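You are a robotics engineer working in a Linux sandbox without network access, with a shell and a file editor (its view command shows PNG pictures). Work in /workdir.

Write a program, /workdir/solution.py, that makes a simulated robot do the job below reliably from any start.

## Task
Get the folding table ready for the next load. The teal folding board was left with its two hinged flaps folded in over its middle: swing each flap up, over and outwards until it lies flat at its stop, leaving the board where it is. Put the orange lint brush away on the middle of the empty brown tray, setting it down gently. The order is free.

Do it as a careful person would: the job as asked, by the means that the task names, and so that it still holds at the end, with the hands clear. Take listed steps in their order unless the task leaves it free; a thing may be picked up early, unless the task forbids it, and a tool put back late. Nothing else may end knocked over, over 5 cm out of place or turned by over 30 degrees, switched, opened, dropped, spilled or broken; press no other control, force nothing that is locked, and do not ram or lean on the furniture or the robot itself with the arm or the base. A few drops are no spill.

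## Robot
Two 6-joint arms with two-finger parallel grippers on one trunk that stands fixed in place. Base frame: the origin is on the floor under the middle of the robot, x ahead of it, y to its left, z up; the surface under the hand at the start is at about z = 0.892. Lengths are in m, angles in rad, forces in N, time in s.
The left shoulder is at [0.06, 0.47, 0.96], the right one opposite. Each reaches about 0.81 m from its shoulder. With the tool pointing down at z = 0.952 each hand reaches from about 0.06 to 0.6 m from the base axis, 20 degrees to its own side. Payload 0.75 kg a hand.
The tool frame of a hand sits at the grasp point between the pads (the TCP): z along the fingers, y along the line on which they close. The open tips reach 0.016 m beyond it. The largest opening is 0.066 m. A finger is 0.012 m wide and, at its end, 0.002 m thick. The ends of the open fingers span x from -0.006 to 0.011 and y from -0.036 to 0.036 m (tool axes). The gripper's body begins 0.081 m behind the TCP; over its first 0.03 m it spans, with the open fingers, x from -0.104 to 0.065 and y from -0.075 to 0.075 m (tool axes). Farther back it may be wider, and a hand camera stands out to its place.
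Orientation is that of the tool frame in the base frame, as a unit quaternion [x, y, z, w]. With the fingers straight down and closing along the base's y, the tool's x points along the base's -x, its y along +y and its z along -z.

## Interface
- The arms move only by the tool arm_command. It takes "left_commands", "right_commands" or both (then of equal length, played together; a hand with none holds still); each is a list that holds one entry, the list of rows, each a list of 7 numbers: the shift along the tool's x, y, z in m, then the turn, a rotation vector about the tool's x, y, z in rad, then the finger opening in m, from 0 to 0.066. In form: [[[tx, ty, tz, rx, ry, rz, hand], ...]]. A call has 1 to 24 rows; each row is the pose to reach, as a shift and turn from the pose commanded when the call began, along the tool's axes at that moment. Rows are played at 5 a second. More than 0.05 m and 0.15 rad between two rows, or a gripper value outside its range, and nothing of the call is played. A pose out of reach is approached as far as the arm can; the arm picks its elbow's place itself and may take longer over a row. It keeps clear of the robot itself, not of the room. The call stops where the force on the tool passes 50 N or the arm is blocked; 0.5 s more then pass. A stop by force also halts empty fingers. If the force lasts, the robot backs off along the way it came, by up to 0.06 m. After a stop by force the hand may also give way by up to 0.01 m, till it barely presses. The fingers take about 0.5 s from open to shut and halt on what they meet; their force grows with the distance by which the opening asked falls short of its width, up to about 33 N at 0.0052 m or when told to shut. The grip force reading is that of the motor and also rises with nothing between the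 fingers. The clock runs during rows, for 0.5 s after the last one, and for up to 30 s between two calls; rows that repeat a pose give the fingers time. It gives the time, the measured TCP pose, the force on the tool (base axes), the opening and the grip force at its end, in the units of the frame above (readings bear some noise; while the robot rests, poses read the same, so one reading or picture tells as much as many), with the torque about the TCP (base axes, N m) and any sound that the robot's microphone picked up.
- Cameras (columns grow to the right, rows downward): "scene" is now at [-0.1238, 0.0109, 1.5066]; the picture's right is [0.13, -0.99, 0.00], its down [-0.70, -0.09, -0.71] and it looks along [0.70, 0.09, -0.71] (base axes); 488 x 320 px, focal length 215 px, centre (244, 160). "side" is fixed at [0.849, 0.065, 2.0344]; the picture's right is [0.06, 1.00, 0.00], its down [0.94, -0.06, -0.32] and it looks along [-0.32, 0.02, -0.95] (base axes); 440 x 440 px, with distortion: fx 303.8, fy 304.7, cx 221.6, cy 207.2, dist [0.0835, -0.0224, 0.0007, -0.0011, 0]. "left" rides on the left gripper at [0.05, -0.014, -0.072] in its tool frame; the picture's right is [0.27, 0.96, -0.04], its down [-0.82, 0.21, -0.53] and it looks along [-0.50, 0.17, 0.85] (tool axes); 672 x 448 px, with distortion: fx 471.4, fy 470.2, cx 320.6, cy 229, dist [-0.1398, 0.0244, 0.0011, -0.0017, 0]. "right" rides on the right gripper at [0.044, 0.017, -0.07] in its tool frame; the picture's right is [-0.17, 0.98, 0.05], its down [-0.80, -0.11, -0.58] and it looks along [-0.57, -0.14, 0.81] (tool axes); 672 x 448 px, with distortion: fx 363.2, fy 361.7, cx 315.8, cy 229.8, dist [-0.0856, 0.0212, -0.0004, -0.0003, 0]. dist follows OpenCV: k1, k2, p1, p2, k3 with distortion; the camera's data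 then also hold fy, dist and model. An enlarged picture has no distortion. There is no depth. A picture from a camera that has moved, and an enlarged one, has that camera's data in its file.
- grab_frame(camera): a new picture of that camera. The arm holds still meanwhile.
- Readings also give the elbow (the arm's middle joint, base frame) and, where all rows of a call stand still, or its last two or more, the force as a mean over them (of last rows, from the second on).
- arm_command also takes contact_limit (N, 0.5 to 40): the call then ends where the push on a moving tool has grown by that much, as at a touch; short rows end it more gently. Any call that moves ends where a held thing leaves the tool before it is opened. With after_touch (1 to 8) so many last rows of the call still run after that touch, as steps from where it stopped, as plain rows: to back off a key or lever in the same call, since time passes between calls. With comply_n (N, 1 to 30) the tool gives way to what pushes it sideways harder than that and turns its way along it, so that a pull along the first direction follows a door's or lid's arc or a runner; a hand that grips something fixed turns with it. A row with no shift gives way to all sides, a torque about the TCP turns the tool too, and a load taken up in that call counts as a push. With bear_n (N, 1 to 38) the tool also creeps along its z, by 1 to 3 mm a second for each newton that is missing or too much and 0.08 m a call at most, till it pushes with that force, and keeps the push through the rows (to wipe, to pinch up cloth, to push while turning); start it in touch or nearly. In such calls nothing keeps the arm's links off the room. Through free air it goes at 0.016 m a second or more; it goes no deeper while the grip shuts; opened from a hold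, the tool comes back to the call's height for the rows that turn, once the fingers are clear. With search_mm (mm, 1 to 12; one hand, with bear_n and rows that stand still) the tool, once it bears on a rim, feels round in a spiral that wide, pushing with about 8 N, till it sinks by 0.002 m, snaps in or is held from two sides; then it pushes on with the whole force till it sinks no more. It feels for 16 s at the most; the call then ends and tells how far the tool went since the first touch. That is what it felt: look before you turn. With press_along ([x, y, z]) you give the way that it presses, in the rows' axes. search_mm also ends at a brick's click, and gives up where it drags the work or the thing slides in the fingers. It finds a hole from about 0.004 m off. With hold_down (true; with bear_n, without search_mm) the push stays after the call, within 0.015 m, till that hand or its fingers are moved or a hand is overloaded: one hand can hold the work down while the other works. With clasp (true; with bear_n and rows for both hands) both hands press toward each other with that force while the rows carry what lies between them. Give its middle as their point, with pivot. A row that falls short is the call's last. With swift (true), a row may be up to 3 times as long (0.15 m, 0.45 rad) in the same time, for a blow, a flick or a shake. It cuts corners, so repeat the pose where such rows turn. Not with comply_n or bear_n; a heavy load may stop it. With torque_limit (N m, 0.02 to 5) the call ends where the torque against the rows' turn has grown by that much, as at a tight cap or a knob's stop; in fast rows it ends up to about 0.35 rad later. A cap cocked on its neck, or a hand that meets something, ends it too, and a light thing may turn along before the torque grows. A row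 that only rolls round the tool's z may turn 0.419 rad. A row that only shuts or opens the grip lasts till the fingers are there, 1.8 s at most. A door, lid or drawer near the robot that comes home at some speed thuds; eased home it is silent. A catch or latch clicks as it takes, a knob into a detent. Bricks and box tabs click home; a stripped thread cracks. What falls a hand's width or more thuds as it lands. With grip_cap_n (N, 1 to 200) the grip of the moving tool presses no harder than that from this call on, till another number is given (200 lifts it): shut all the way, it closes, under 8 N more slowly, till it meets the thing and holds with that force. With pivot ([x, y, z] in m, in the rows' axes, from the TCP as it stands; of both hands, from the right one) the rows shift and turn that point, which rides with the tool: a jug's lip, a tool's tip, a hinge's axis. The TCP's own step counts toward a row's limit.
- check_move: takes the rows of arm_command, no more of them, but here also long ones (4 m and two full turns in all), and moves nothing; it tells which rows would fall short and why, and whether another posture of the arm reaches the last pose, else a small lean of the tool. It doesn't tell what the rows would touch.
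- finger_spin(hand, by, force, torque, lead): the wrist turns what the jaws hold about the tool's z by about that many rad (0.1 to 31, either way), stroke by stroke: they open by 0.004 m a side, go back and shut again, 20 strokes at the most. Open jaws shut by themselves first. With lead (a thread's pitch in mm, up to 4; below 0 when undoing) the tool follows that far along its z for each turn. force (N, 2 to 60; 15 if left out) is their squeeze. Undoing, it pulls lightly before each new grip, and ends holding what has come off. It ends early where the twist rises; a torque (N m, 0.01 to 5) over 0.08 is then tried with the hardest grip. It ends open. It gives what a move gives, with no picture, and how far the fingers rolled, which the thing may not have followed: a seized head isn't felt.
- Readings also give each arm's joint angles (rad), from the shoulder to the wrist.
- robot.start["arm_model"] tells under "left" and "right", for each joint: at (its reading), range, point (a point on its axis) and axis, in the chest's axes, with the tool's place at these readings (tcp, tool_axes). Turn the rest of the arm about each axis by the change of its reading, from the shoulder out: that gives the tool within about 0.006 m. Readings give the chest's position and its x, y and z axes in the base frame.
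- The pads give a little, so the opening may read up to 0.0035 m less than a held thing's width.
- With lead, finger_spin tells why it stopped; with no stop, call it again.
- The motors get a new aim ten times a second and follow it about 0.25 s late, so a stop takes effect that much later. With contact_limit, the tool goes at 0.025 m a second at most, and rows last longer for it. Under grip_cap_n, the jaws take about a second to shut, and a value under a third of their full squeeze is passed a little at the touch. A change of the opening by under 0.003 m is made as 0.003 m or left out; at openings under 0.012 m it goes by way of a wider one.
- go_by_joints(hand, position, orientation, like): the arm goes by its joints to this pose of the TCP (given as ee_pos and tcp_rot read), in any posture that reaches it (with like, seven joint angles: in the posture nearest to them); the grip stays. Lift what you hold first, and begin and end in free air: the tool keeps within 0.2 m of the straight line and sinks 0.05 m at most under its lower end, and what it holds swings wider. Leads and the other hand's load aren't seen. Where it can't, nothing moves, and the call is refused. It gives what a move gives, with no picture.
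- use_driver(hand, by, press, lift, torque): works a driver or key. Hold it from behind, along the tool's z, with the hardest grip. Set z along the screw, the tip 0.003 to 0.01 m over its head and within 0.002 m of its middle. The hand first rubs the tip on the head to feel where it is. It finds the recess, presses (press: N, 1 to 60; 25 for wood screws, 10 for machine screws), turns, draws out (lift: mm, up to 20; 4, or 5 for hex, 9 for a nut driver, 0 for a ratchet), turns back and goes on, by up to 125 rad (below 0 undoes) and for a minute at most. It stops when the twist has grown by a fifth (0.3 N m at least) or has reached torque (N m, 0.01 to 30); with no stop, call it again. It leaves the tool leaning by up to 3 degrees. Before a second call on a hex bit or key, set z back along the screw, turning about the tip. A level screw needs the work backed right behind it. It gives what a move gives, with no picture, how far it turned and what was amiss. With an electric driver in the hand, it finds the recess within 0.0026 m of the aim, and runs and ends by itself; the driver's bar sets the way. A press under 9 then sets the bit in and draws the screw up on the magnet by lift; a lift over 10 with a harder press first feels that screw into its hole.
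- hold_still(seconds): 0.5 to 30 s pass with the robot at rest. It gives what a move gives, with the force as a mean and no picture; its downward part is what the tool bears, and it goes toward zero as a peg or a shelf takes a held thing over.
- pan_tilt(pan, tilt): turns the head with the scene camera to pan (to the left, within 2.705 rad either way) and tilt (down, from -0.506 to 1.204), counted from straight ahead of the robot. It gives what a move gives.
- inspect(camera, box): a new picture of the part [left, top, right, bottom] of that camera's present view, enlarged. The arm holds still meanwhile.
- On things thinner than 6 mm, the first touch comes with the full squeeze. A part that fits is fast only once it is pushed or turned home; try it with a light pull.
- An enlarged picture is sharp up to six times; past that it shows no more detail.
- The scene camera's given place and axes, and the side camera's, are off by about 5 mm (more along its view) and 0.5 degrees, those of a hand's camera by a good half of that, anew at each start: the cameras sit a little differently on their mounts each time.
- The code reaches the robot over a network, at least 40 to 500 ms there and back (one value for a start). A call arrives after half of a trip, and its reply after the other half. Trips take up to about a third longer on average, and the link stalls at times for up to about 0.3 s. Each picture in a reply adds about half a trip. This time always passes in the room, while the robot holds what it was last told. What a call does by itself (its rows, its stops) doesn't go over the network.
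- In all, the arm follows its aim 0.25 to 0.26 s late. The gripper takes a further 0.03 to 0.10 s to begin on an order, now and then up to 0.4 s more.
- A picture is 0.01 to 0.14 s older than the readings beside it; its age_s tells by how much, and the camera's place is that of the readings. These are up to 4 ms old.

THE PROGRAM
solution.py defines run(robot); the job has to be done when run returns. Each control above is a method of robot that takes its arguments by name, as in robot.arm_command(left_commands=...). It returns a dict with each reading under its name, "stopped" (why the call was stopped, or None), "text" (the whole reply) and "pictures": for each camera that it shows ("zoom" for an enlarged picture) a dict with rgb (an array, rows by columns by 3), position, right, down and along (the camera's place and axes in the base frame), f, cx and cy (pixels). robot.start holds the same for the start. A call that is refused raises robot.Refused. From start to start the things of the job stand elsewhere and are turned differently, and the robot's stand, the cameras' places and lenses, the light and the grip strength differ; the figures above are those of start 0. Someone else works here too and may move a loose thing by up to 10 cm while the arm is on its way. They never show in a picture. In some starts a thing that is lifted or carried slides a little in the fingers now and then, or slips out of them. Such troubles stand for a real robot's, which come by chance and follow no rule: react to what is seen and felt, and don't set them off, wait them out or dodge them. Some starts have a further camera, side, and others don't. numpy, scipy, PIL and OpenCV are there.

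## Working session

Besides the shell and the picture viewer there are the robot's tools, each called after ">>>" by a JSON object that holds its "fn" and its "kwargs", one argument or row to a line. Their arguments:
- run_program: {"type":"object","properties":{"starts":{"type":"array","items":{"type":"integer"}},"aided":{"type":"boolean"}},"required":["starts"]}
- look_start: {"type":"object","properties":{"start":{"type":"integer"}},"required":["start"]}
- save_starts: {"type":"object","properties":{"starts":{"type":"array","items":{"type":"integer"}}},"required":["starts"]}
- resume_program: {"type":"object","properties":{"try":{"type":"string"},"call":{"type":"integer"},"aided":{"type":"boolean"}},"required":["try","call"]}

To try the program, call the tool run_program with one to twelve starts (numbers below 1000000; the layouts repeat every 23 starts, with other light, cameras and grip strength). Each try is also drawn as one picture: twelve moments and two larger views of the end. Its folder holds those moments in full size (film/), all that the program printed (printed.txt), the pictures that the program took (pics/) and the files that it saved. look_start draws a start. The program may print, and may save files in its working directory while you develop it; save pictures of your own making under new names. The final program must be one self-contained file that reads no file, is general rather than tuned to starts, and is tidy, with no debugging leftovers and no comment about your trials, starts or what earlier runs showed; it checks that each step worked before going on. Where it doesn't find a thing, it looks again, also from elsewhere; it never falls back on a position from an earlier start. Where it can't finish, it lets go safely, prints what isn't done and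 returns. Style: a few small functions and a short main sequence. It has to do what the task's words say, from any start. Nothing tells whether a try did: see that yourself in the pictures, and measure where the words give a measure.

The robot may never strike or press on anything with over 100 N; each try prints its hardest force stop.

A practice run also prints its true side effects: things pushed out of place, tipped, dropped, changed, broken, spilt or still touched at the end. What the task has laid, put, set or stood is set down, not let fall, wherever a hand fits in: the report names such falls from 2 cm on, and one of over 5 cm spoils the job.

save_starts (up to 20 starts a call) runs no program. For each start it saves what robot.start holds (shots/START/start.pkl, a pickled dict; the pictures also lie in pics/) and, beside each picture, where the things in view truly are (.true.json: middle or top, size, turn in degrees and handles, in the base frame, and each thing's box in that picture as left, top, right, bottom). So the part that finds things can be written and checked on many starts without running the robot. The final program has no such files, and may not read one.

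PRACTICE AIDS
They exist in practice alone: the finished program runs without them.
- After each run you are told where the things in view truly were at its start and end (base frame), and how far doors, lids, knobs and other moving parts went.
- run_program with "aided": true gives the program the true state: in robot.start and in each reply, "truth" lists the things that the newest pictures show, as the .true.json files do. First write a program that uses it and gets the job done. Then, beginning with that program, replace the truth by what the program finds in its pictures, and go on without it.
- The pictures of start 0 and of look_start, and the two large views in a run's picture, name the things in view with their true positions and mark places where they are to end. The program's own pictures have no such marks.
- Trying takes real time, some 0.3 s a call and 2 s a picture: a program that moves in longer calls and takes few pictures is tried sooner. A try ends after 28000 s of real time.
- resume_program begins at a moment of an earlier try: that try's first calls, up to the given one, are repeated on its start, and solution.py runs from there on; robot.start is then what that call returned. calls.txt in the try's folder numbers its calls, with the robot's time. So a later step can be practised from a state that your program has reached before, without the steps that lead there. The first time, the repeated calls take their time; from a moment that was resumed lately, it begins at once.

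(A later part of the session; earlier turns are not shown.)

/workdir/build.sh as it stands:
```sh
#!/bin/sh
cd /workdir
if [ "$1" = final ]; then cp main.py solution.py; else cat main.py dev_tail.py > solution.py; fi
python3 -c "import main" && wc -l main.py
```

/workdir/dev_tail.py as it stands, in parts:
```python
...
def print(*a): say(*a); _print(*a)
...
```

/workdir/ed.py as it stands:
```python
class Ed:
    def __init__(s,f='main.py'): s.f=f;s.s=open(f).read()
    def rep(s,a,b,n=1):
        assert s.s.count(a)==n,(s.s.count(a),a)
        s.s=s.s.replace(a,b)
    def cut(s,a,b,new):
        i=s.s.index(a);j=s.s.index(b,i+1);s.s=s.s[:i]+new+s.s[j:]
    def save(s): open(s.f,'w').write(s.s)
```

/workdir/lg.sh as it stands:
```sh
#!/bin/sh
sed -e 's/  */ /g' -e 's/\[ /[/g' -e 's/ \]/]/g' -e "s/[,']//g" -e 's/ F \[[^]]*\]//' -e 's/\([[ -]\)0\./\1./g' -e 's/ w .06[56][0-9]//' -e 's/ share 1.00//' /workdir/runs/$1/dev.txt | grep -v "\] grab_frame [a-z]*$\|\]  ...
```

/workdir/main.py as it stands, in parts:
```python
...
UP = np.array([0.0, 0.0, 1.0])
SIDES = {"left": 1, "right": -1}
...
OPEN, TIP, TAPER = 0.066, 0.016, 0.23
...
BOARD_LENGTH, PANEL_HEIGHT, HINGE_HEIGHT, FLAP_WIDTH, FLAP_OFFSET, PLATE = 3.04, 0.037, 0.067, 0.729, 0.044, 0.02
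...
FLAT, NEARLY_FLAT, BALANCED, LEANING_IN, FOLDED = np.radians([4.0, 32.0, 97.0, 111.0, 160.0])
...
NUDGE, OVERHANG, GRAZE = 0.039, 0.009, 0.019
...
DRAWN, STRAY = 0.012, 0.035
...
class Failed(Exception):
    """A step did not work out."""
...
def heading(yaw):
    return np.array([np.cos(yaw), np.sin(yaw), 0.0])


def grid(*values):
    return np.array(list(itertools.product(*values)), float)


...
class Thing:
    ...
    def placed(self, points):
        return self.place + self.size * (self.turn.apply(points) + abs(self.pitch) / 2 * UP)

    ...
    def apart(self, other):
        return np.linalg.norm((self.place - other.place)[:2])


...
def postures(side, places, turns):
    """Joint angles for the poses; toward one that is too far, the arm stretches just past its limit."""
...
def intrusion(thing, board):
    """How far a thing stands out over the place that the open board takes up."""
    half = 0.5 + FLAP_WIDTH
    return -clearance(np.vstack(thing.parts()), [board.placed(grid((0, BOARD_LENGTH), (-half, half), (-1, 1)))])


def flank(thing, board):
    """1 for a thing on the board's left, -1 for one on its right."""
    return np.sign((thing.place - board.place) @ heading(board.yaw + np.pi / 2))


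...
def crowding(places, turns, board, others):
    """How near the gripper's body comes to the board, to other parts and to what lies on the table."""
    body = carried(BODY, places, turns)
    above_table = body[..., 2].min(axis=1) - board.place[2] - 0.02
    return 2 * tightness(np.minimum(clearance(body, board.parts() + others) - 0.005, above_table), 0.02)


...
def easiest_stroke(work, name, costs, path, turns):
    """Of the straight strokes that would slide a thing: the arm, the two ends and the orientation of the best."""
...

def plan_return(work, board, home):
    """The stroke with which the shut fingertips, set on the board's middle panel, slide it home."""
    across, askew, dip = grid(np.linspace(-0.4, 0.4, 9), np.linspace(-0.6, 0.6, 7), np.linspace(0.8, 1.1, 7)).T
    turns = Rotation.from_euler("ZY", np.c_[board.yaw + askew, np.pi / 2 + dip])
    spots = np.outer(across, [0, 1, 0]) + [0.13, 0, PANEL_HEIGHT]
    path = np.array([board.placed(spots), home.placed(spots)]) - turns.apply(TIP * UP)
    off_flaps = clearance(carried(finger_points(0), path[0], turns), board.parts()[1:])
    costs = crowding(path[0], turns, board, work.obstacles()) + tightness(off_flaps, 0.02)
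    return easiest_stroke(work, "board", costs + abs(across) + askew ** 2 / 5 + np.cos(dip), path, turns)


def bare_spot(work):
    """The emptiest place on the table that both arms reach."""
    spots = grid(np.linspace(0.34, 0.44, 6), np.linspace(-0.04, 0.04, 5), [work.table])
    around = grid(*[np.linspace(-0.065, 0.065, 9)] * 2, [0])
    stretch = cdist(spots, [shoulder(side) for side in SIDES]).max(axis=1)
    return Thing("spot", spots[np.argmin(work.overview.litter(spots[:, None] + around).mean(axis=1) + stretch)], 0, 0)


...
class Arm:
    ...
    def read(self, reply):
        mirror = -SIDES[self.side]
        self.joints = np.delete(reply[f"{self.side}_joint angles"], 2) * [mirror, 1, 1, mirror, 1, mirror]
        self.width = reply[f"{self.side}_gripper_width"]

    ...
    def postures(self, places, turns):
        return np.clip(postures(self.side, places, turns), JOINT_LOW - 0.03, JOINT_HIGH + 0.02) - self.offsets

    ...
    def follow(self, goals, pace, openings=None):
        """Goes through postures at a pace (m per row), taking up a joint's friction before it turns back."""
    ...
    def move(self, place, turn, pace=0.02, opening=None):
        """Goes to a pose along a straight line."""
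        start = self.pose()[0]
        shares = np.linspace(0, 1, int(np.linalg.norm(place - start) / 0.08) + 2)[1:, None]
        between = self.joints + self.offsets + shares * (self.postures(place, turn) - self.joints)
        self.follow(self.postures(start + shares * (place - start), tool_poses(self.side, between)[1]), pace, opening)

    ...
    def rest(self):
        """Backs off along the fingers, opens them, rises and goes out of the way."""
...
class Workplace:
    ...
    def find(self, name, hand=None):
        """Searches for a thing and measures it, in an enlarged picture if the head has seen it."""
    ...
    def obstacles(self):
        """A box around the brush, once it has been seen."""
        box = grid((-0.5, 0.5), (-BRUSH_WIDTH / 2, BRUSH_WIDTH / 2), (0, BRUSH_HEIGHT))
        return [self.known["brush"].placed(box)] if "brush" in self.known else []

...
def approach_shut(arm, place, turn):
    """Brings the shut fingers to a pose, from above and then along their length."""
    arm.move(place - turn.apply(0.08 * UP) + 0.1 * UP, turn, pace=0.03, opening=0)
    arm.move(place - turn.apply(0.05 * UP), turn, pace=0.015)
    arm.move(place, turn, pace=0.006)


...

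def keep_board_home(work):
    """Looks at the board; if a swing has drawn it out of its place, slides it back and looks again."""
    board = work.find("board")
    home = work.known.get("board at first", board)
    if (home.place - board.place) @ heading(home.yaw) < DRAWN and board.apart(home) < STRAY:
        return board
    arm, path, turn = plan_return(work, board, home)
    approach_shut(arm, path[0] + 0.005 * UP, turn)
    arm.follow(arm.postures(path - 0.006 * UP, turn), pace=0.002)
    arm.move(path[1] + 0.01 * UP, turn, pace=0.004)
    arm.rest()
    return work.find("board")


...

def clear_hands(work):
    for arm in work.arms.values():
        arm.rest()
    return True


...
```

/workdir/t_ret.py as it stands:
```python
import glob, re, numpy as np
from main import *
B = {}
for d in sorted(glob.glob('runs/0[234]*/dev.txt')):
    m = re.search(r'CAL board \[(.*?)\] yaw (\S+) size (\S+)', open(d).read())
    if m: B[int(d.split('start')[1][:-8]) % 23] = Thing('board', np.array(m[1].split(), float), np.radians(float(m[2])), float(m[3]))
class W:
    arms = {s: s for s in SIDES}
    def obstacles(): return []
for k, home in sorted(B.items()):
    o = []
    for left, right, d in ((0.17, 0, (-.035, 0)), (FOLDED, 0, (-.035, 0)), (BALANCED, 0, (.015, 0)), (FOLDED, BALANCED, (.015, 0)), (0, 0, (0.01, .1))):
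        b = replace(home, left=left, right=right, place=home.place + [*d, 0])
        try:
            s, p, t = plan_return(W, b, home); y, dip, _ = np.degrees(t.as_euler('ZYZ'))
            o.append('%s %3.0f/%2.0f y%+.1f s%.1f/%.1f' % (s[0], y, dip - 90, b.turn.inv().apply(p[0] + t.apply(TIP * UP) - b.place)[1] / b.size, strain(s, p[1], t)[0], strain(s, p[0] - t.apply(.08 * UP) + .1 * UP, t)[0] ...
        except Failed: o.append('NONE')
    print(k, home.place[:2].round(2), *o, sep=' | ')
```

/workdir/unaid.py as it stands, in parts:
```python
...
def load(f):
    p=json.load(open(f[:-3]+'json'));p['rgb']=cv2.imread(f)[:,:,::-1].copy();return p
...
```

>>> {"fn": "run_program", "kwargs": {
  "starts": [9,15,11,36],
  "aided": true
}}

```text
start 9: the program ran to its end; ended at 312 s after 166 calls; force stops 1, the hardest at 50 N; side effects: none; picture: runs/051_start9/film.png
truly, at the start (base frame, m): folding board right flap middle [0.829, 0.035, 0.934], turned to 140.8 degrees (shut 0.0, open 160.0); folding board left flap middle [0.833, 0.105, 0.916], turned to 160.0 degrees (shut 0.0, open 160.0); lint brush middle [0.371, -0.16, 0.892], turned 8.0 degrees; amenity tray middle [0.367, -0.339, 0.881], turned -96.0 degrees; sock pair middle [0.445, 0.262, 0.883]; room key card middle [0.566, -0.214, 0.874], turned -89.0 degrees; room key card middle [0.556, -0.375, 0.874], turned -128.0 degrees; sock pair middle [0.457, 0.412, 0.883]
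truly, at the end (base frame, m): folding board right flap middle [0.846, -0.086, 0.914], turned to 31.4 degrees (shut 0.0, open 160.0); folding board left flap middle [0.85, 0.092, 0.916], turned to 160.0 degrees (shut 0.0, open 160.0); lint brush middle [0.372, -0.341, 0.896], turned 83.0 degrees; amenity tray middle [0.367, -0.339, 0.881], turned -96.0 degrees; sock pair middle [0.457, 0.412, 0.883]; sock pair middle [0.445, 0.262, 0.883]
truly, parts that move: folding board right flap turns from 0 (shut) to 160 (open) degrees: 140.8 at the start, 31.4 to 140.8 on the way, 31.4 at the end; folding board left flap turns from 0 (shut) to 160 (open) degrees: 160 at the start, 160 to 160 on the way, 160 at the end; spray bottle trigger turns from 0 (shut) to 20 (open) degrees: -0 at the start, -0 to -0 on the way, -0 at the end
LEFT OVER [0. 0.] turn 0.0 [162. 141.]
PLAN return left [0.5799 0.1003 0.8947] [16.  3. -0.] [-37. 144.   0.]
   [110] t=192.1 arm_command ['stopped in row 10 (left hand): the force on the tool passed its limit at 50 N (the readings are from after the stop); the commanded pose is now the measured one']
Trouble: the left arm fell short (stopped in row 10 (left hand): the force on the tool passed its limit at 50 N (the readings are from after the stop); the commanded pose is now the measured one).
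LEFT OVER [  6. -23.] turn 1.7 [157.  90.]
Trouble: something holds the right flap back.
LEFT OVER [  2. -25.] turn 1.7 [158.  32.]
Trouble: something holds the right flap back.
LEFT OVER [  2. -25.] turn 1.7 [159.  32.]
Trouble: something holds the right flap back.
Not done: the flaps of the folding board do not both lie flat.

start 15: the program ran to its end; ended at 276 s after 149 calls; force stops 0; side effects: none; picture: runs/051_start15/film.png
truly, at the start (base frame, m): folding board right flap middle [0.796, 0.099, 0.948], turned to 140.8 degrees (shut 0.0, open 160.0); folding board left flap middle [0.794, 0.167, 0.93], turned to 160.0 degrees (shut 0.0, open 160.0); lint brush middle [0.345, -0.009, 0.907], turned 109.0 degrees; amenity tray middle [0.348, -0.297, 0.896], turned 27.0 degrees; sock pair middle [0.392, 0.296, 0.899]; room key card middle [0.524, -0.205, 0.889], turned -145.0 degrees; sock pair middle [0.392, 0.448, 0.899]; dosing cup middle [0.651, -0.149, 0.923], turned 41.0 degrees; room key card middle [0.575, -0.289, 0.889], turned -51.0 degrees
truly, at the end (base frame, m): folding board right flap middle [0.812, -0.003, 0.893], turned to -0.0 degrees (shut 0.0, open 160.0); folding board left flap middle [0.813, 0.299, 0.893], turned to -0.0 degrees (shut 0.0, open 160.0); lint brush middle [0.356, -0.297, 0.911], turned -153.0 degrees; amenity tray middle [0.348, -0.296, 0.896], turned 27.0 degrees; sock pair middle [0.392, 0.448, 0.899]; sock pair middle [0.388, 0.295, 0.899]; face cloth middle [0.425, 0.711, 0.892], its own corners [[0.587, 0.592, 0.892], [0.549, 0.858, 0.892], [0.277, 0.824, 0.894], [0.316, 0.558, 0.892]], 100% lying open
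truly, parts that move: folding board right flap turns from 0 (shut) to 160 (open) degrees: 140.8 at the start, -0 to 140.8 on the way, -0 at the end; folding board left flap turns from 0 (shut) to 160 (open) degrees: 160 at the start, -0 to 160 on the way, -0 at the end
LEFT OVER [0. 0.] turn 0.0 [159. 141.]
   [86] t=146.2 arm_command ['heard: thud']
PLAN return left [0.5508 0.0733 0.9098] [16.  4. -0.] [-11. 153.  -0.]
LEFT OVER [-5. -8.] turn 0.5 [159.  -1.]
   [119] t=228.8 arm_command ['heard: thud']
PLAN return left [0.566  0.1192 0.9098] [-6. 36. -0.] [  3. 153.  -0.]
LEFT OVER [ 2. -7.] turn -3.0 [-1. -1.]

start 11: the program ran to its end; ended at 438 s after 201 calls; force stops 2, the hardest at 50 N; side effects: folder was pushed out of place; picture: runs/051_start11/film.png
truly, at the start (base frame, m): folding board right flap middle [0.827, 0.078, 0.932], turned to 140.8 degrees (shut 0.0, open 160.0); folding board left flap middle [0.828, 0.141, 0.916], turned to 160.0 degrees (shut 0.0, open 160.0); lint brush middle [0.513, 0.011, 0.895], turned -137.0 degrees; amenity tray middle [0.447, -0.231, 0.884], turned -88.0 degrees; sock pair middle [0.436, 0.289, 0.887]; sock pair middle [0.443, 0.439, 0.887]; room key card middle [0.573, -0.163, 0.878], turned -83.0 degrees
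truly, at the end (base frame, m): folding board right flap middle [0.842, -0.098, 0.881], turned to -0.0 degrees (shut 0.0, open 160.0); folding board left flap middle [0.876, 0.178, 0.881], turned to -0.0 degrees (shut 0.0, open 160.0); lint brush middle [0.451, -0.233, 0.898], turned -90.0 degrees; amenity tray middle [0.447, -0.231, 0.884], turned -88.0 degrees; sock pair middle [0.443, 0.439, 0.887]; sock pair middle [0.436, 0.289, 0.887]
truly, parts that move: folding board right flap turns from 0 (shut) to 160 (open) degrees: 140.8 at the start, -0 to 140.8 on the way, -0 at the end; folding board left flap turns from 0 (shut) to 160 (open) degrees: 160 at the start, -0 to 160 on the way, -0 at the end
LEFT OVER [0. 0.] turn 0.0 [158. 140.]
PLAN return left [0.6009 0.1085 0.8961] [16.  4. -0.] [-24. 147.  -0.]
LEFT OVER [ 25. -21.] turn 1.3 [159.  94.]
PLAN return left [0.6437 0.1023 0.8961] [-4. 35. -0.] [-24. 147.   0.]
   [130] t=266.4 arm_command ['stopped in row 10 (left hand): the force on the tool passed its limit at 50 N (the readings are from after the stop); the commanded pose is now the measured one']
Trouble: the left arm fell short (stopped in row 10 (left hand): the force on the tool passed its limit at 50 N (the readings are from after the stop); the commanded pose is now the measured one).
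PLAN return left [0.649  0.0699 0.8946] [-11.  69.  -0.] [-24. 139.   0.]
   [139] t=289.2 arm_command ['stopped in row 9 (left hand): the force on the tool passed its limit at 50 N (the readings are from after the stop); the commanded pose is now the measured one']
Trouble: the left arm fell short (stopped in row 9 (left hand): the force on the tool passed its limit at 50 N (the readings are from after the stop); the commanded pose is now the measured one).
PLAN return left [0.649  0.0437 0.8946] [-10.  97.  -0.] [-35. 139.   0.]
LEFT OVER [  5. -35.] turn -10.7 [160.  -1.]
   [171] t=388.5 arm_command ['heard: thud']
PLAN return left [0.632  0.1511 0.8965] [ 10. -32.   0.] [-34. 150.   0.]
LEFT OVER [1. 0.] turn 3.5 [ 1. -1.]

start 36: the program ran to its end; ended at 296 s after 148 calls; force stops 0; side effects: none; picture: runs/051_start36/film.png
truly, at the start (base frame, m): folding board right flap middle [0.805, 0.331, 0.967], turned to 140.8 degrees (shut 0.0, open 160.0); folding board left flap middle [0.804, 0.396, 0.95], turned to 160.0 degrees (shut 0.0, open 160.0); lint brush middle [0.406, 0.375, 0.93], turned -124.0 degrees; amenity tray middle [0.348, -0.047, 0.918], turned -94.0 degrees; sock pair middle [0.398, 0.533, 0.921]; laundry token middle [0.596, -0.378, 0.916], turned 101.0 degrees; laundry token middle [0.587, -0.321, 0.916], turned 107.0 degrees; laundry token middle [0.601, -0.347, 0.916], turned -112.0 degrees; laundry token middle [0.635, -0.38, 0.916], turned -44.0 degrees; dollar coin middle [0.593, -0.28, 0.916], turned 122.0 degrees; quarter coin middle [0.617, -0.311, 0.916], turned 137.0 degrees; coin tray middle [0.628, -0.311, 0.918], turned 91.0 degrees; room key card middle [0.564, 0.089, 0.911], turned -130.0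 degrees; dollar coin middle [0.64, -0.331, 0.916], turned -81.0 degrees; quarter coin middle [0.666, -0.39, 0.916], turned -155.0 degrees; laundry token middle [0.601, -0.244, 0.916], turned 179.0 degrees
truly, at the end (base frame, m): folding board right flap middle [0.813, 0.238, 0.914], turned to -0.0 degrees (shut 0.0, open 160.0); folding board left flap middle [0.82, 0.525, 0.914], turned to -0.0 degrees (shut 0.0, open 160.0); lint brush middle [0.35, -0.048, 0.934], turned 86.0 degrees; amenity tray middle [0.348, -0.047, 0.918], turned -94.0 degrees; sock pair middle [0.398, 0.533, 0.921]; sock pair middle [0.4, 0.687, 0.921]; laundry token middle [0.596, -0.378, 0.916], turned 101.0 degrees
truly, parts that move: folding board right flap turns from 0 (shut) to 160 (open) degrees: 140.8 at the start, -0 to 140.8 on the way, -0 at the end; folding board left flap turns from 0 (shut) to 160 (open) degrees: 160 at the start, -0 to 160 on the way, -0 at the end
LEFT OVER [0. 0.] turn 0.0 [160. 140.]
PLAN return left [0.5605 0.3135 0.9307] [16.  4. -0.] [-11. 153.  -0.]
LEFT OVER [-1. -5.] turn 0.3 [160.  -1.]
PLAN return left [0.575  0.3662 0.9306] [-5. 36.  0.] [  2. 153.   0.]
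LEFT OVER [ 3. -8.] turn -3.0 [-1. -0.]
```

```bash
cd /workdir && ./lg.sh 051_start9 | sed -n '/PLAN return/,$p' | head -7 | cut -c1-170; echo; ./lg.sh 051_start11 | sed -n '/PLAN return/,$p' | grep -v "match\|Trouble" | head -26 | cut -c1-170; python3 - <<'EOF'
import pickle, numpy as np
from main import *
np.set_printoptions(precision=3, suppress=True, linewidth=200)
L = pickle.load(open('runs/051_start9/log.pkl', 'rb')); n = 0
for k, kw, r in L:
    if k in ('arm_command', 'grab_frame', 'inspect', 'go_by_joints', 'pan_tilt'):
        n += 1
        if 107 <= n <= 111 and k == 'arm_command': print(n, len(kw['left_commands'][0]), r['left_ee_pos'], np.round(r['left_wrist_force']), r['left_ft_torque'], r['left_joint angles'])
EOF
```

```text
PLAN return left [.5799 .1003 .8947] [16. 3. -.] [-37. 144. .]
 [108] t=186 l [.543 .128 1.065] err [-1.3 -1.8 3.] w .0000
 [109] t=189 l [.557 .118 .94] err [-.5 -.2 -.8] w .0000
 [110] t=192.1 arm_command [stopped in row 10 (left hand): the force on the tool passed its limit at 50 N (the readings are from after the stop); the commanded pose is no
Trouble: the left arm fell short (stopped in row 10 (left hand): the force on the tool passed its limit at 50 N (the readings are from after the stop); the commanded pose
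 [111] t=195 l [.503 .149 1.086] err [-2.1 4.9 11.7] (right (96.3 [.851 -.025])) (left (160.0 [.855 .151]))
 match board [.5884 .0772 .8751] yaw -.7 size .1730 flaps 156.4 95.4 cost 3.1

PLAN return left [.6009 .1085 .8961] [16. 4. -.] [-24. 147. -.]
 [95] t=172 l [.561 .126 1.068] err [-2.3 .4 2.] w .0000
 [96] t=174 l [.576 .119 .943] err [1.2 -.8 1.6] w .0000
 [97] t=177 l [.601 .109 .901] err [5.2 -4.1 40.3] w .0000 (right (97.0 [.854 .027])) (left (160.0 [.854 .186]))
 [99] t=186 l [.617 .112 .89] err [3.2 -11.2 51.6] w .0000 (right (97.0 [.858 .026])) (left (160.0 [.857 .185])) (right (97.1 [.869 .024])) (left (160.0 [.867 .182]))
 [100] t=189 l [.617 .112 .906] err [2.4 -10.2 34.4] w .0000 (left (160.0 [.868 .182]))
 [101] t=192 l [.544 .148 1.099] err [-.4 -2.4 -3.3]
LEFT OVER [25. -21.] turn 1.3 [159. 94.]
PLAN swing right r+1/e:3.2 r-1/e:4.0 r+1/s:6.5 r-1/s:7.6 yaw/dip 17/11 17/17 17/34 28/40 28/46 28/46 open 53 tips [. . .]
 [107] t=215 r [.552 .007 1.073] err [-1.5 -.5 -.9] w .0645
 [108] t=217 r [.552 .007 1.023] err [-1.8 -1.2 1.3] w .0645
 [111] t=221 r [.609 .025 .991] err [.4 -.3 -.3] w .0369
 [112] t=224 r [.637 .024 .986] err [.2 -.9 -.5] w .0369
 [113] t=227 r [.641 -.005 .98] err [-.1 1.4 -1.1] w .0240 (right (83.6 [.869 .024]))
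 [114] t=229 r [.644 -.047 .954] err [.4 -1.5 -3.4] w .0273 (right (42.7 [.869 .024]))
 [115] t=233 r [.648 -.062 .908] err [-.6 -1.8 -1.3] w .0468 (right (13.1 [.87 .027])) (left (160.0 [.87 .186]))
 [116] t=235 r [.65 -.06 .908] err [1.5 -3.5 -.4] w .0513 (right (10.6 [.87 .03])) (left (160.0 [.872 .189]))
 [117] t=239 r [.624 -.074 .908] err [-.1 .1 -.5] w .0540 (right (-.0 [.87 .03]))
 [119] t=243 r [.55 -.123 1.064] err [.3 2.2 .6] w .0636
PLAN return left [.6437 .1023 .8961] [-4. 35. -.] [-24. 147. .]
 [128] t=260 l [.601 .122 1.067] err [-1.3 -.1 1.6] w .0000
 [129] t=263 l [.619 .113 .943] err [.3 -.5 .2] w .0000
 [130] t=266.4 arm_command [stopped in row 10 (left hand): the force on the tool passed its limit at 50 N (the readings are from after the stop); the commanded pose is no
 [131] t=270 l [.559 .126 1.108] err [-2.6 5. 14.9] (right (-.0 [.877 -.004])) (left (160.0 [.88 .155]))
PLAN return left [.649 .0699 .8946] [-11. 69. -.] [-24. 139. .]
 [137] t=284 l [.601 .092 1.06] err [-1.2 .6 .7] w .0000
107 16 [0.414, 0.311, 1.1648] [-10.   6.  -8.] [0.23, 0.38, 0.04] [0.473, -0.204, 0.0, 1.534, -0.103, 1.293, 0.192]
108 15 [0.5379, 0.1185, 1.0674] [-17.  13.  -8.] [-0.15, -0.23, 0.03] [0.639, 0.414, 0.0, 1.098, -0.016, 0.995, 0.017]
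109 10 [0.551, 0.1081, 0.9395] [ 0. -3.  6.] [0.34, 0.32, 0.02] [0.637, 0.539, 0.0, 1.323, -0.01, 0.651, 0.005]
110 10 [0.5725, 0.0835, 0.9398] [ 4. -6.  2.] [0.31, 0.33, -0.01] [0.646, 0.628, 0.0, 1.192, 0.0, 0.635, 0.007]
111 10 [0.4971, 0.1454, 1.0982] [ 15. -11.   3.] [0.02, 0.07, 0.02] [0.639, 0.124, 0.0, 1.51, -0.002, 0.67, 0.002]
```

```bash
cd /workdir && python3 - <<'EOF'
import re
from ed import Ed
s = open('main.py').read()
a = s.index('def plan_return'); b = s.index('def bare_spot')
s = s[:a] + '''def plan_return(work, board, home):
    """The stroke with which the shut fingertips, set on the open board's middle panel, slide it home."""
    askew, dip = grid(np.linspace(-0.8, 0.8, 9), np.linspace(0.8, 1.1, 7)).T
    turns = Rotation.from_euler("ZY", np.c_[board.yaw + askew, np.pi / 2 + dip])
    path = np.array([end.placed([0.13, 0, PANEL_HEIGHT]) - turns.apply(TIP * UP) for end in (board, home)])
    costs = crowding(path[0], turns, board, work.obstacles()) + askew ** 2 / 5 + np.cos(dip)
    return easiest_stroke(work, "board", costs, path, turns)


''' + s[b:]
a = s.index('def keep_board_home'); b = s.index('def clear_hands')
s = s[:a] + '''def slide_home(work, board, home):
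    """Sets the fingertips on the open board and slides it back to where it lay."""
    arm, path, turn = plan_return(work, board, home)
    approach_shut(arm, path[0] + 0.005 * UP, turn)
    arm.follow(arm.postures(path - 0.006 * UP, turn), pace=0.002)
    arm.move(path[1] + 0.01 * UP, turn, pace=0.004)
    arm.rest()


def open_flaps(work):
    """Tells whether both flaps lie flat; if not, swings the uppermost one on. A board that has strayed is put back."""
    board = work.find("board")
    home = work.known.get("board at first", board)
    strayed = (home.place - board.place) @ heading(home.yaw) > DRAWN or board.apart(home) > STRAY
    if strayed and max(board.left, board.right) < NEARLY_FLAT:
        slide_home(work, board, home)
        board = work.find("board")
    raised = sorted((angle < NEARLY_FLAT, angle, flap) for flap in SIDES if (angle := getattr(board, flap)) > FLAT)
    if not raised:
        return True
    nearly_flat, angle, flap = raised[0]
    for thing in filter(None, map(work.known.get, ("brush", "cup"))):
        if angle > LEANING_IN and flank(thing, board) == SIDES[flap] and intrusion(thing, board) > GRAZE:
            raise Failed(f"the {thing.name} is in the {flap} flap's way")
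    (press if nearly_flat else swing)(work, flap)
    return False


''' + s[b:]
open('main.py', 'w').write(s)
EOF
cat > ret_tail.py <<'EOF'


_sw = swing
def swing(work, flap):
    _sw(work, flap); clear_hands(work); b = work.find('board')
    if max(b.left, b.right) < NEARLY_FLAT: work.known['board at first'] = replace(b, place=b.place + b.turn.apply([0.02, 0.01, 0]))
_k = slide_home
def slide_home(work, board, h):
    _k(work, board, h); b = work.find('board')
    print('LEFT OVER', ((b.place - h.place)[:2] * 1e3).round(), 'turn %.1f' % np.degrees(b.yaw - h.yaw), np.degrees([b.left, b.right]).round())
EOF
./build.sh && cat ret_tail.py >> solution.py; awk 'length > 120' main.py
sed -i 's/for left, right, d in .*/for left, right, d in ((0.17, 0, (-.035, 0)), (0, 0.5, (-.015, 0)), (0, 0, (0.01, -.05)), (0, 0, (0.015, .1))):/' t_ret.py; python3 t_ret.py | grep -c .;  python3 t_ret.py | grep "NONE\|/100\|^1 \|^17 \|^19 "
```

```text
990 main.py
20
1 | [0.59 0.1 ] | l -21/63 y+0.0 s0.0/0.0 | l -21/63 y+0.0 s0.0/0.0 | l -32/57 y+0.0 s0.0/0.0 | l -21/63 y-0.0 s0.0/0.0
9 | [0.56 0.09] | l  -2/63 y+0.0 s0.0/0.0 | l  -2/63 y+0.0 s0.0/1001.1 | l -36/60 y-0.0 s0.0/1001.2 | l  -2/63 y+0.0 s0.0/0.0
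11 | [0.59 0.12] | l  -1/63 y+0.0 s0.0/0.0 | l  -1/63 y+0.0 s0.0/0.9 | l -36/60 y+0.0 s0.0/1001.2 | l  -1/63 y+0.0 s0.0/0.0
15 | [0.53 0.13] | l   2/63 y+0.0 s0.0/0.0 | l   2/63 y+0.0 s0.0/0.0 | l   2/63 y+0.0 s0.0/1001.2 | l   2/63 y+0.0 s0.0/0.0
17 | [0.58 0.06] | l -30/60 y-0.0 s0.1/0.0 | l -30/60 y-0.0 s0.1/0.0 | l -41/52 y-0.0 s0.0/0.0 | l -30/60 y-0.0 s0.1/0.0
19 | [0.62 0.1 ] | l -29/60 y-0.0 s0.1/0.0 | l -29/60 y-0.0 s0.1/0.0 | l -29/54 y-0.0 s0.0/0.0 | l -29/60 y-0.0 s0.1/0.0
```

>>> {"fn": "run_program", "kwargs": {
  "starts": [9,11,17,19],
  "aided": true
}}

```text
start 9: the program ran to its end; ended at 323 s after 172 calls; force stops 0; side effects: none; picture: runs/052_start9/film.png
truly, at the start (base frame, m): folding board right flap middle [0.829, 0.035, 0.934], turned to 140.8 degrees (shut 0.0, open 160.0); folding board left flap middle [0.833, 0.105, 0.916], turned to 160.0 degrees (shut 0.0, open 160.0); lint brush middle [0.371, -0.16, 0.892], turned 8.0 degrees; amenity tray middle [0.367, -0.339, 0.881], turned -96.0 degrees; sock pair middle [0.445, 0.262, 0.883]; room key card middle [0.566, -0.214, 0.874], turned -89.0 degrees; room key card middle [0.556, -0.375, 0.874], turned -128.0 degrees; sock pair middle [0.457, 0.412, 0.883]
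truly, at the end (base frame, m): folding board right flap middle [0.831, -0.081, 0.878], turned to -0.0 degrees (shut 0.0, open 160.0); folding board left flap middle [0.845, 0.228, 0.878], turned to -0.0 degrees (shut 0.0, open 160.0); lint brush middle [0.373, -0.339, 0.896], turned 84.0 degrees; amenity tray middle [0.367, -0.339, 0.881], turned -96.0 degrees; sock pair middle [0.457, 0.412, 0.883]; sock pair middle [0.433, 0.257, 0.883]
truly, parts that move: folding board right flap turns from 0 (shut) to 160 (open) degrees: 140.8 at the start, -0 to 140.8 on the way, -0 at the end; folding board left flap turns from 0 (shut) to 160 (open) degrees: 160 at the start, -0 to 160 on the way, -0 at the end
   [141] t=273.2 arm_command ['heard: thud']
PLAN return left [0.5816 0.0943 0.8969] [20.  9. -0.] [-14. 153.   0.]
LEFT OVER [-16. -10.] turn 0.1 [-1. -0.]

start 11: the program ran to its end; ended at 321 s after 160 calls; force stops 0; side effects: none; picture: runs/052_start11/film.png
truly, at the start (base frame, m): folding board right flap middle [0.827, 0.078, 0.932], turned to 140.8 degrees (shut 0.0, open 160.0); folding board left flap middle [0.828, 0.141, 0.916], turned to 160.0 degrees (shut 0.0, open 160.0); lint brush middle [0.513, 0.011, 0.895], turned -137.0 degrees; amenity tray middle [0.447, -0.231, 0.884], turned -88.0 degrees; sock pair middle [0.436, 0.289, 0.887]; sock pair middle [0.443, 0.439, 0.887]; room key card middle [0.573, -0.163, 0.878], turned -83.0 degrees
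truly, at the end (base frame, m): folding board right flap middle [0.85, -0.028, 0.881], turned to -0.0 degrees (shut 0.0, open 160.0); folding board left flap middle [0.85, 0.25, 0.881], turned to -0.0 degrees (shut 0.0, open 160.0); lint brush middle [0.453, -0.232, 0.898], turned -90.0 degrees; amenity tray middle [0.447, -0.231, 0.884], turned -88.0 degrees; sock pair middle [0.443, 0.439, 0.887]; sock pair middle [0.429, 0.288, 0.887]
truly, parts that move: folding board right flap turns from 0 (shut) to 160 (open) degrees: 140.8 at the start, -0 to 140.8 on the way, -0 at the end; folding board left flap turns from 0 (shut) to 160 (open) degrees: 160 at the start, -0 to 160 on the way, -0 at the end
   [106] t=205.9 arm_command ['heard: thud']
   [129] t=269.0 arm_command ['heard: thud']
PLAN return left [0.6069 0.1083 0.8957] [20. 10. -0.] [-11. 150.   0.]
LEFT OVER [-4. -6.] turn -0.4 [ 1. -1.]

start 17: the program ran to its end; ended at 355 s after 200 calls; force stops 0; side effects: none; picture: runs/052_start17/film.png
truly, at the start (base frame, m): folding board right flap middle [0.814, -0.004, 0.881], turned to 140.8 degrees (shut 0.0, open 160.0); folding board left flap middle [0.821, 0.056, 0.866], turned to 160.0 degrees (shut 0.0, open 160.0); lint brush middle [0.516, 0.093, 0.847], turned -3.0 degrees; amenity tray middle [0.386, -0.266, 0.836], turned 62.0 degrees; sock pair middle [0.468, 0.228, 0.838]; sock pair middle [0.488, 0.368, 0.838]; room key card middle [0.546, -0.235, 0.83], turned -105.0 degrees
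truly, at the end (base frame, m): folding board right flap middle [0.832, -0.106, 0.832], turned to -0.0 degrees (shut 0.0, open 160.0); folding board left flap middle [0.862, 0.161, 0.832], turned to -0.0 degrees (shut 0.0, open 160.0); lint brush middle [0.388, -0.266, 0.852], turned 62.0 degrees; amenity tray middle [0.386, -0.266, 0.836], turned 62.0 degrees
truly, parts that move: folding board right flap turns from 0 (shut) to 160 (open) degrees: 140.8 at the start, -0 to 140.8 on the way, -0 at the end; folding board left flap turns from 0 (shut) to 160 (open) degrees: 160 at the start, -0 to 160 on the way, -0 at the end
Trouble: the brush is no longer where it was.
   [146] t=251.1 arm_command ['heard: thud']
   [169] t=309.4 arm_command ['heard: thud']
PLAN return left [0.6063 0.0539 0.846 ] [21.  8. -0.] [-40. 147.   0.]
LEFT OVER [-1. -4.] turn -0.7 [-0. -0.]

start 19: the program ran to its end; ended at 339 s after 187 calls; force stops 0; side effects: none; picture: runs/052_start19/film.png
truly, at the start (base frame, m): folding board right flap middle [0.837, 0.045, 0.881], turned to 140.8 degrees (shut 0.0, open 160.0); folding board left flap middle [0.844, 0.106, 0.866], turned to 160.0 degrees (shut 0.0, open 160.0); lint brush middle [0.471, 0.151, 0.846], turned 157.0 degrees; amenity tray middle [0.389, -0.246, 0.835], turned -151.0 degrees; sock pair middle [0.489, 0.274, 0.837]
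truly, at the end (base frame, m): folding board right flap middle [0.848, -0.056, 0.832], turned to -0.0 degrees (shut 0.0, open 160.0); folding board left flap middle [0.875, 0.213, 0.832], turned to -0.0 degrees (shut 0.0, open 160.0); lint brush middle [0.391, -0.247, 0.85], turned -151.0 degrees; amenity tray middle [0.389, -0.246, 0.835], turned -151.0 degrees
truly, parts that move: folding board right flap turns from 0 (shut) to 160 (open) degrees: 140.8 at the start, -0 to 140.8 on the way, -0 at the end; folding board left flap turns from 0 (shut) to 160 (open) degrees: 160 at the start, -0 to 160 on the way, -0 at the end
PLAN return left [0.6302 0.103  0.846 ] [21.  8. -0.] [-29. 147.   0.]
LEFT OVER [-3. -9.] turn -0.1 [-1. -1.]
```

```bash
cd /workdir; for s in 9 11 17 19; do ./lg.sh 052_start$s | grep -o "^CAL board [^y]*"; ./lg.sh 052_start$s | sed -n '/PLAN return/,$p' | sed -n 4,6p | cut -c1-140; done; python3 - <<'EOF'
import pickle, numpy as np
for s in (9, 11, 17, 19):
    L = pickle.load(open(f'runs/052_start{s}/log.pkl', 'rb'))
    print(s, 'true table', [t['foot_top_z'][0] for t in L[0][2]['truth'] if t['name'] == 'lint brush'], [(np.round(r['left_wrist_force']).tolist(), round(r['left_ee_pos'][2], 4)) for k, kw, r in L if k == 'arm_command'][-4:-1])
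EOF
```

```text
CAL board [.5638 .095 .8761] 
 [154] t=301 l [.582 .094 .902] err [.5 .4 2.8] w .0000
 [155] t=306 l [.602 .104 .891] err [-4.2 -7.5 8.8] w .0000 (right (-.0 [.834 -.014])) (left (-.0 [.842 .162])) (dosing ([.74 -.167 .908] 12
 [156] t=307 l [.602 .104 .907] err [.5 -.4 .4] w .0000
CAL board [.5889 .1203 .8758] 
 [142] t=297 l [.607 .108 .901] err [.9 .6 -.] w .0000
 [143] t=302 l [.627 .119 .89] err [-1.6 -6. 10.4] w .0000 (right (-.0 [.85 .032])) (left (-.0 [.85 .19]))
 [144] t=304 l [.627 .119 .906] err [-.2 -.2 -2.8] w .0000
CAL board [.5848 .0595 .8268] 
 [182] t=335 l [.606 .054 .851] err [-.2 -.4 2.] w .0000 (right (-.0 [.82 -.05])) (left (-.0 [.835 .102]))
 [183] t=340 l [.627 .062 .84] err [-.2 -5.1 12.1] w .0000 (right (-.0 [.839 -.049])) (left (-.0 [.855 .103]))
 [184] t=341 l [.627 .062 .856] err [-.1 .3 -.9] w .0000 (right (-.0 [.838 -.048])) (left (-.0 [.855 .104]))
CAL board [.6148 .1029 .8267] 
 [169] t=318 l [.63 .103 .851] err [-1.4 .8 3.] w .0000 (right (-.0 [.838 .003])) (left (-.0 [.852 .156]))
 [170] t=322 l [.651 .111 .84] err [-1.2 -7.8 12.5] w .0000 (right (-.0 [.854 .002])) (left (-.0 [.869 .155]))
 [171] t=324 l [.651 .111 .856] err [-1.3 -2.4 -3.1] w .0000
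9 true table [0.874] [([-19.0, 16.0, 1.0], 0.9046), ([-25.0, 17.0, 3.0], 0.9006), ([-23.0, 20.0, -3.0], 0.9068)]
11 true table [0.878] [([-22.0, 16.0, -1.0], 0.8994), ([-25.0, 16.0, 3.0], 0.8987), ([-13.0, 9.0, -2.0], 0.9002)]
17 true table [0.829] [([-29.0, 21.0, 1.0], 0.8562), ([-30.0, 17.0, 6.0], 0.8563), ([-31.0, 20.0, 0.0], 0.8593)]
19 true table [0.829] [([-26.0, 15.0, 3.0], 0.8482), ([-30.0, 14.0, 7.0], 0.8483), ([10.0, -7.0, -6.0], 0.8481)]
```

```bash
cd /workdir && sed -i 's/arm.postures(path - 0.006 \* UP, turn)/arm.postures(path - 0.013 * UP, turn)/' main.py && grep -n "path - 0.013" main.py && ./build.sh && cat ret_tail.py >> solution.py
```

```text
930:    arm.follow(arm.postures(path - 0.013 * UP, turn), pace=0.002)
990 main.py
```

>>> {"fn": "run_program", "kwargs": {
  "starts": [9,3],
  "aided": true
}}

```text
start 9: the program ran to its end; ended at 353 s after 193 calls; force stops 0; side effects: none; picture: runs/053_start9/film.png
truly, at the start (base frame, m): folding board right flap middle [0.829, 0.035, 0.934], turned to 140.8 degrees (shut 0.0, open 160.0); folding board left flap middle [0.833, 0.105, 0.916], turned to 160.0 degrees (shut 0.0, open 160.0); lint brush middle [0.371, -0.16, 0.892], turned 8.0 degrees; amenity tray middle [0.367, -0.339, 0.881], turned -96.0 degrees; sock pair middle [0.445, 0.262, 0.883]; room key card middle [0.566, -0.214, 0.874], turned -89.0 degrees; room key card middle [0.556, -0.375, 0.874], turned -128.0 degrees; sock pair middle [0.457, 0.412, 0.883]
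truly, at the end (base frame, m): folding board right flap middle [0.841, -0.082, 0.878], turned to -0.0 degrees (shut 0.0, open 160.0); folding board left flap middle [0.854, 0.227, 0.878], turned to -0.0 degrees (shut 0.0, open 160.0); lint brush middle [0.373, -0.345, 0.896], turned 85.0 degrees; amenity tray middle [0.367, -0.339, 0.881], turned -96.0 degrees; sock pair middle [0.457, 0.412, 0.883]; sock pair middle [0.432, 0.257, 0.883]
truly, parts that move: folding board right flap turns from 0 (shut) to 160 (open) degrees: 140.8 at the start, -0 to 140.8 on the way, -0 at the end; folding board left flap turns from 0 (shut) to 160 (open) degrees: 160 at the start, -0 to 160 on the way, -0 at the end; spray bottle trigger turns from 0 (shut) to 20 (open) degrees: -0 at the start, -0 to -0 on the way, -0 at the end
   [49] t=77.9 arm_command ['stopped in row 1 (right hand): the held thing left the tool; the commanded pose is now the measured one']
Trouble: the right arm fell short (stopped in row 1 (right hand): the held thing left the tool; the commanded pose is now the measured one).
   [139] t=247.5 arm_command ['heard: thud']
   [162] t=305.6 arm_command ['heard: thud']
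PLAN return left [0.5821 0.0955 0.8966] [20.  9.  0.] [-14. 153.   0.]
LEFT OVER [ -7. -13.] turn 0.3 [-1. -0.]

start 3: the program ran to its end; ended at 253 s after 137 calls; force stops 0; side effects: none; picture: runs/053_start3/film.png
truly, at the start (base frame, m): folding board right flap middle [0.804, -0.463, 0.985], turned to 140.8 degrees (shut 0.0, open 160.0); folding board left flap middle [0.809, -0.391, 0.967], turned to 160.0 degrees (shut 0.0, open 160.0); lint brush middle [0.406, -0.514, 0.941], turned -128.0 degrees; amenity tray middle [0.416, -0.763, 0.93], turned -104.0 degrees; sock pair middle [0.411, -0.217, 0.933]; face cloth middle [0.49, 0.205, 0.926], its own corners [[0.643, 0.065, 0.926], [0.632, 0.342, 0.926], [0.35, 0.337, 0.929], [0.361, 0.06, 0.926]], 100% lying open; sock pair middle [0.428, -0.061, 0.933]
truly, at the end (base frame, m): folding board right flap middle [0.817, -0.563, 0.927], turned to -0.0 degrees (shut 0.0, open 160.0); folding board left flap middle [0.848, -0.246, 0.927], turned to -0.0 degrees (shut 0.0, open 160.0); lint brush middle [0.421, -0.77, 0.945], turned -104.0 degrees; amenity tray middle [0.416, -0.763, 0.93], turned -104.0 degrees; sock pair middle [0.401, -0.221, 0.933]
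truly, parts that move: folding board right flap turns from 0 (shut) to 160 (open) degrees: 140.8 at the start, -0 to 140.8 on the way, -0 at the end; folding board left flap turns from 0 (shut) to 160 (open) degrees: 160 at the start, -0 to 160 on the way, -0 at the end
   [109] t=212.1 arm_command ['heard: thud']
PLAN return right [ 0.5455 -0.3943  0.9432] [21.  8.  0.] [ -6. 153.  -0.]
LEFT OVER [ 3. -1.] turn 0.3 [-0. -1.]
```

```bash
cd /workdir && ./build.sh final && cp main.py main_054.py; awk 'length > 120' solution.py; grep -nE "open\(|pickle|truth|DEV" solution.py; sed -n '/^def run/,$p' solution.py; for s in 418227 702941 53386 931570 277419 640058 185733 799246 362084 524601 96815; do ls -d runs/*_start$s shots/$s 2>/dev/null; done; echo checked
```

```text
990 main.py
def run(robot):
    work = Workplace(robot)
    flaps_flat = brush_away = False
    if complete(work, calibrate, 4):
        complete(work, put_brush_away, 14)
        complete(work, make_room, 3)
        flaps_flat = complete(work, open_flaps, 8)
        brush_away = complete(work, put_brush_away, 8)
        home = work.known.get("board at first", work.known["board"])
        if np.linalg.norm(work.known["board"].placed(BOARD_MIDDLE) - home.placed(BOARD_MIDDLE)) > 0.05:
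            print("Not done: the folding board has not stayed in its place.")
    complete(work, clear_hands, 6)
    if not flaps_flat:
        print("Not done: the flaps of the folding board do not both lie flat.")
    if not brush_away:
        print("Not done: the lint brush is not on the middle of the tray.")
checked
```

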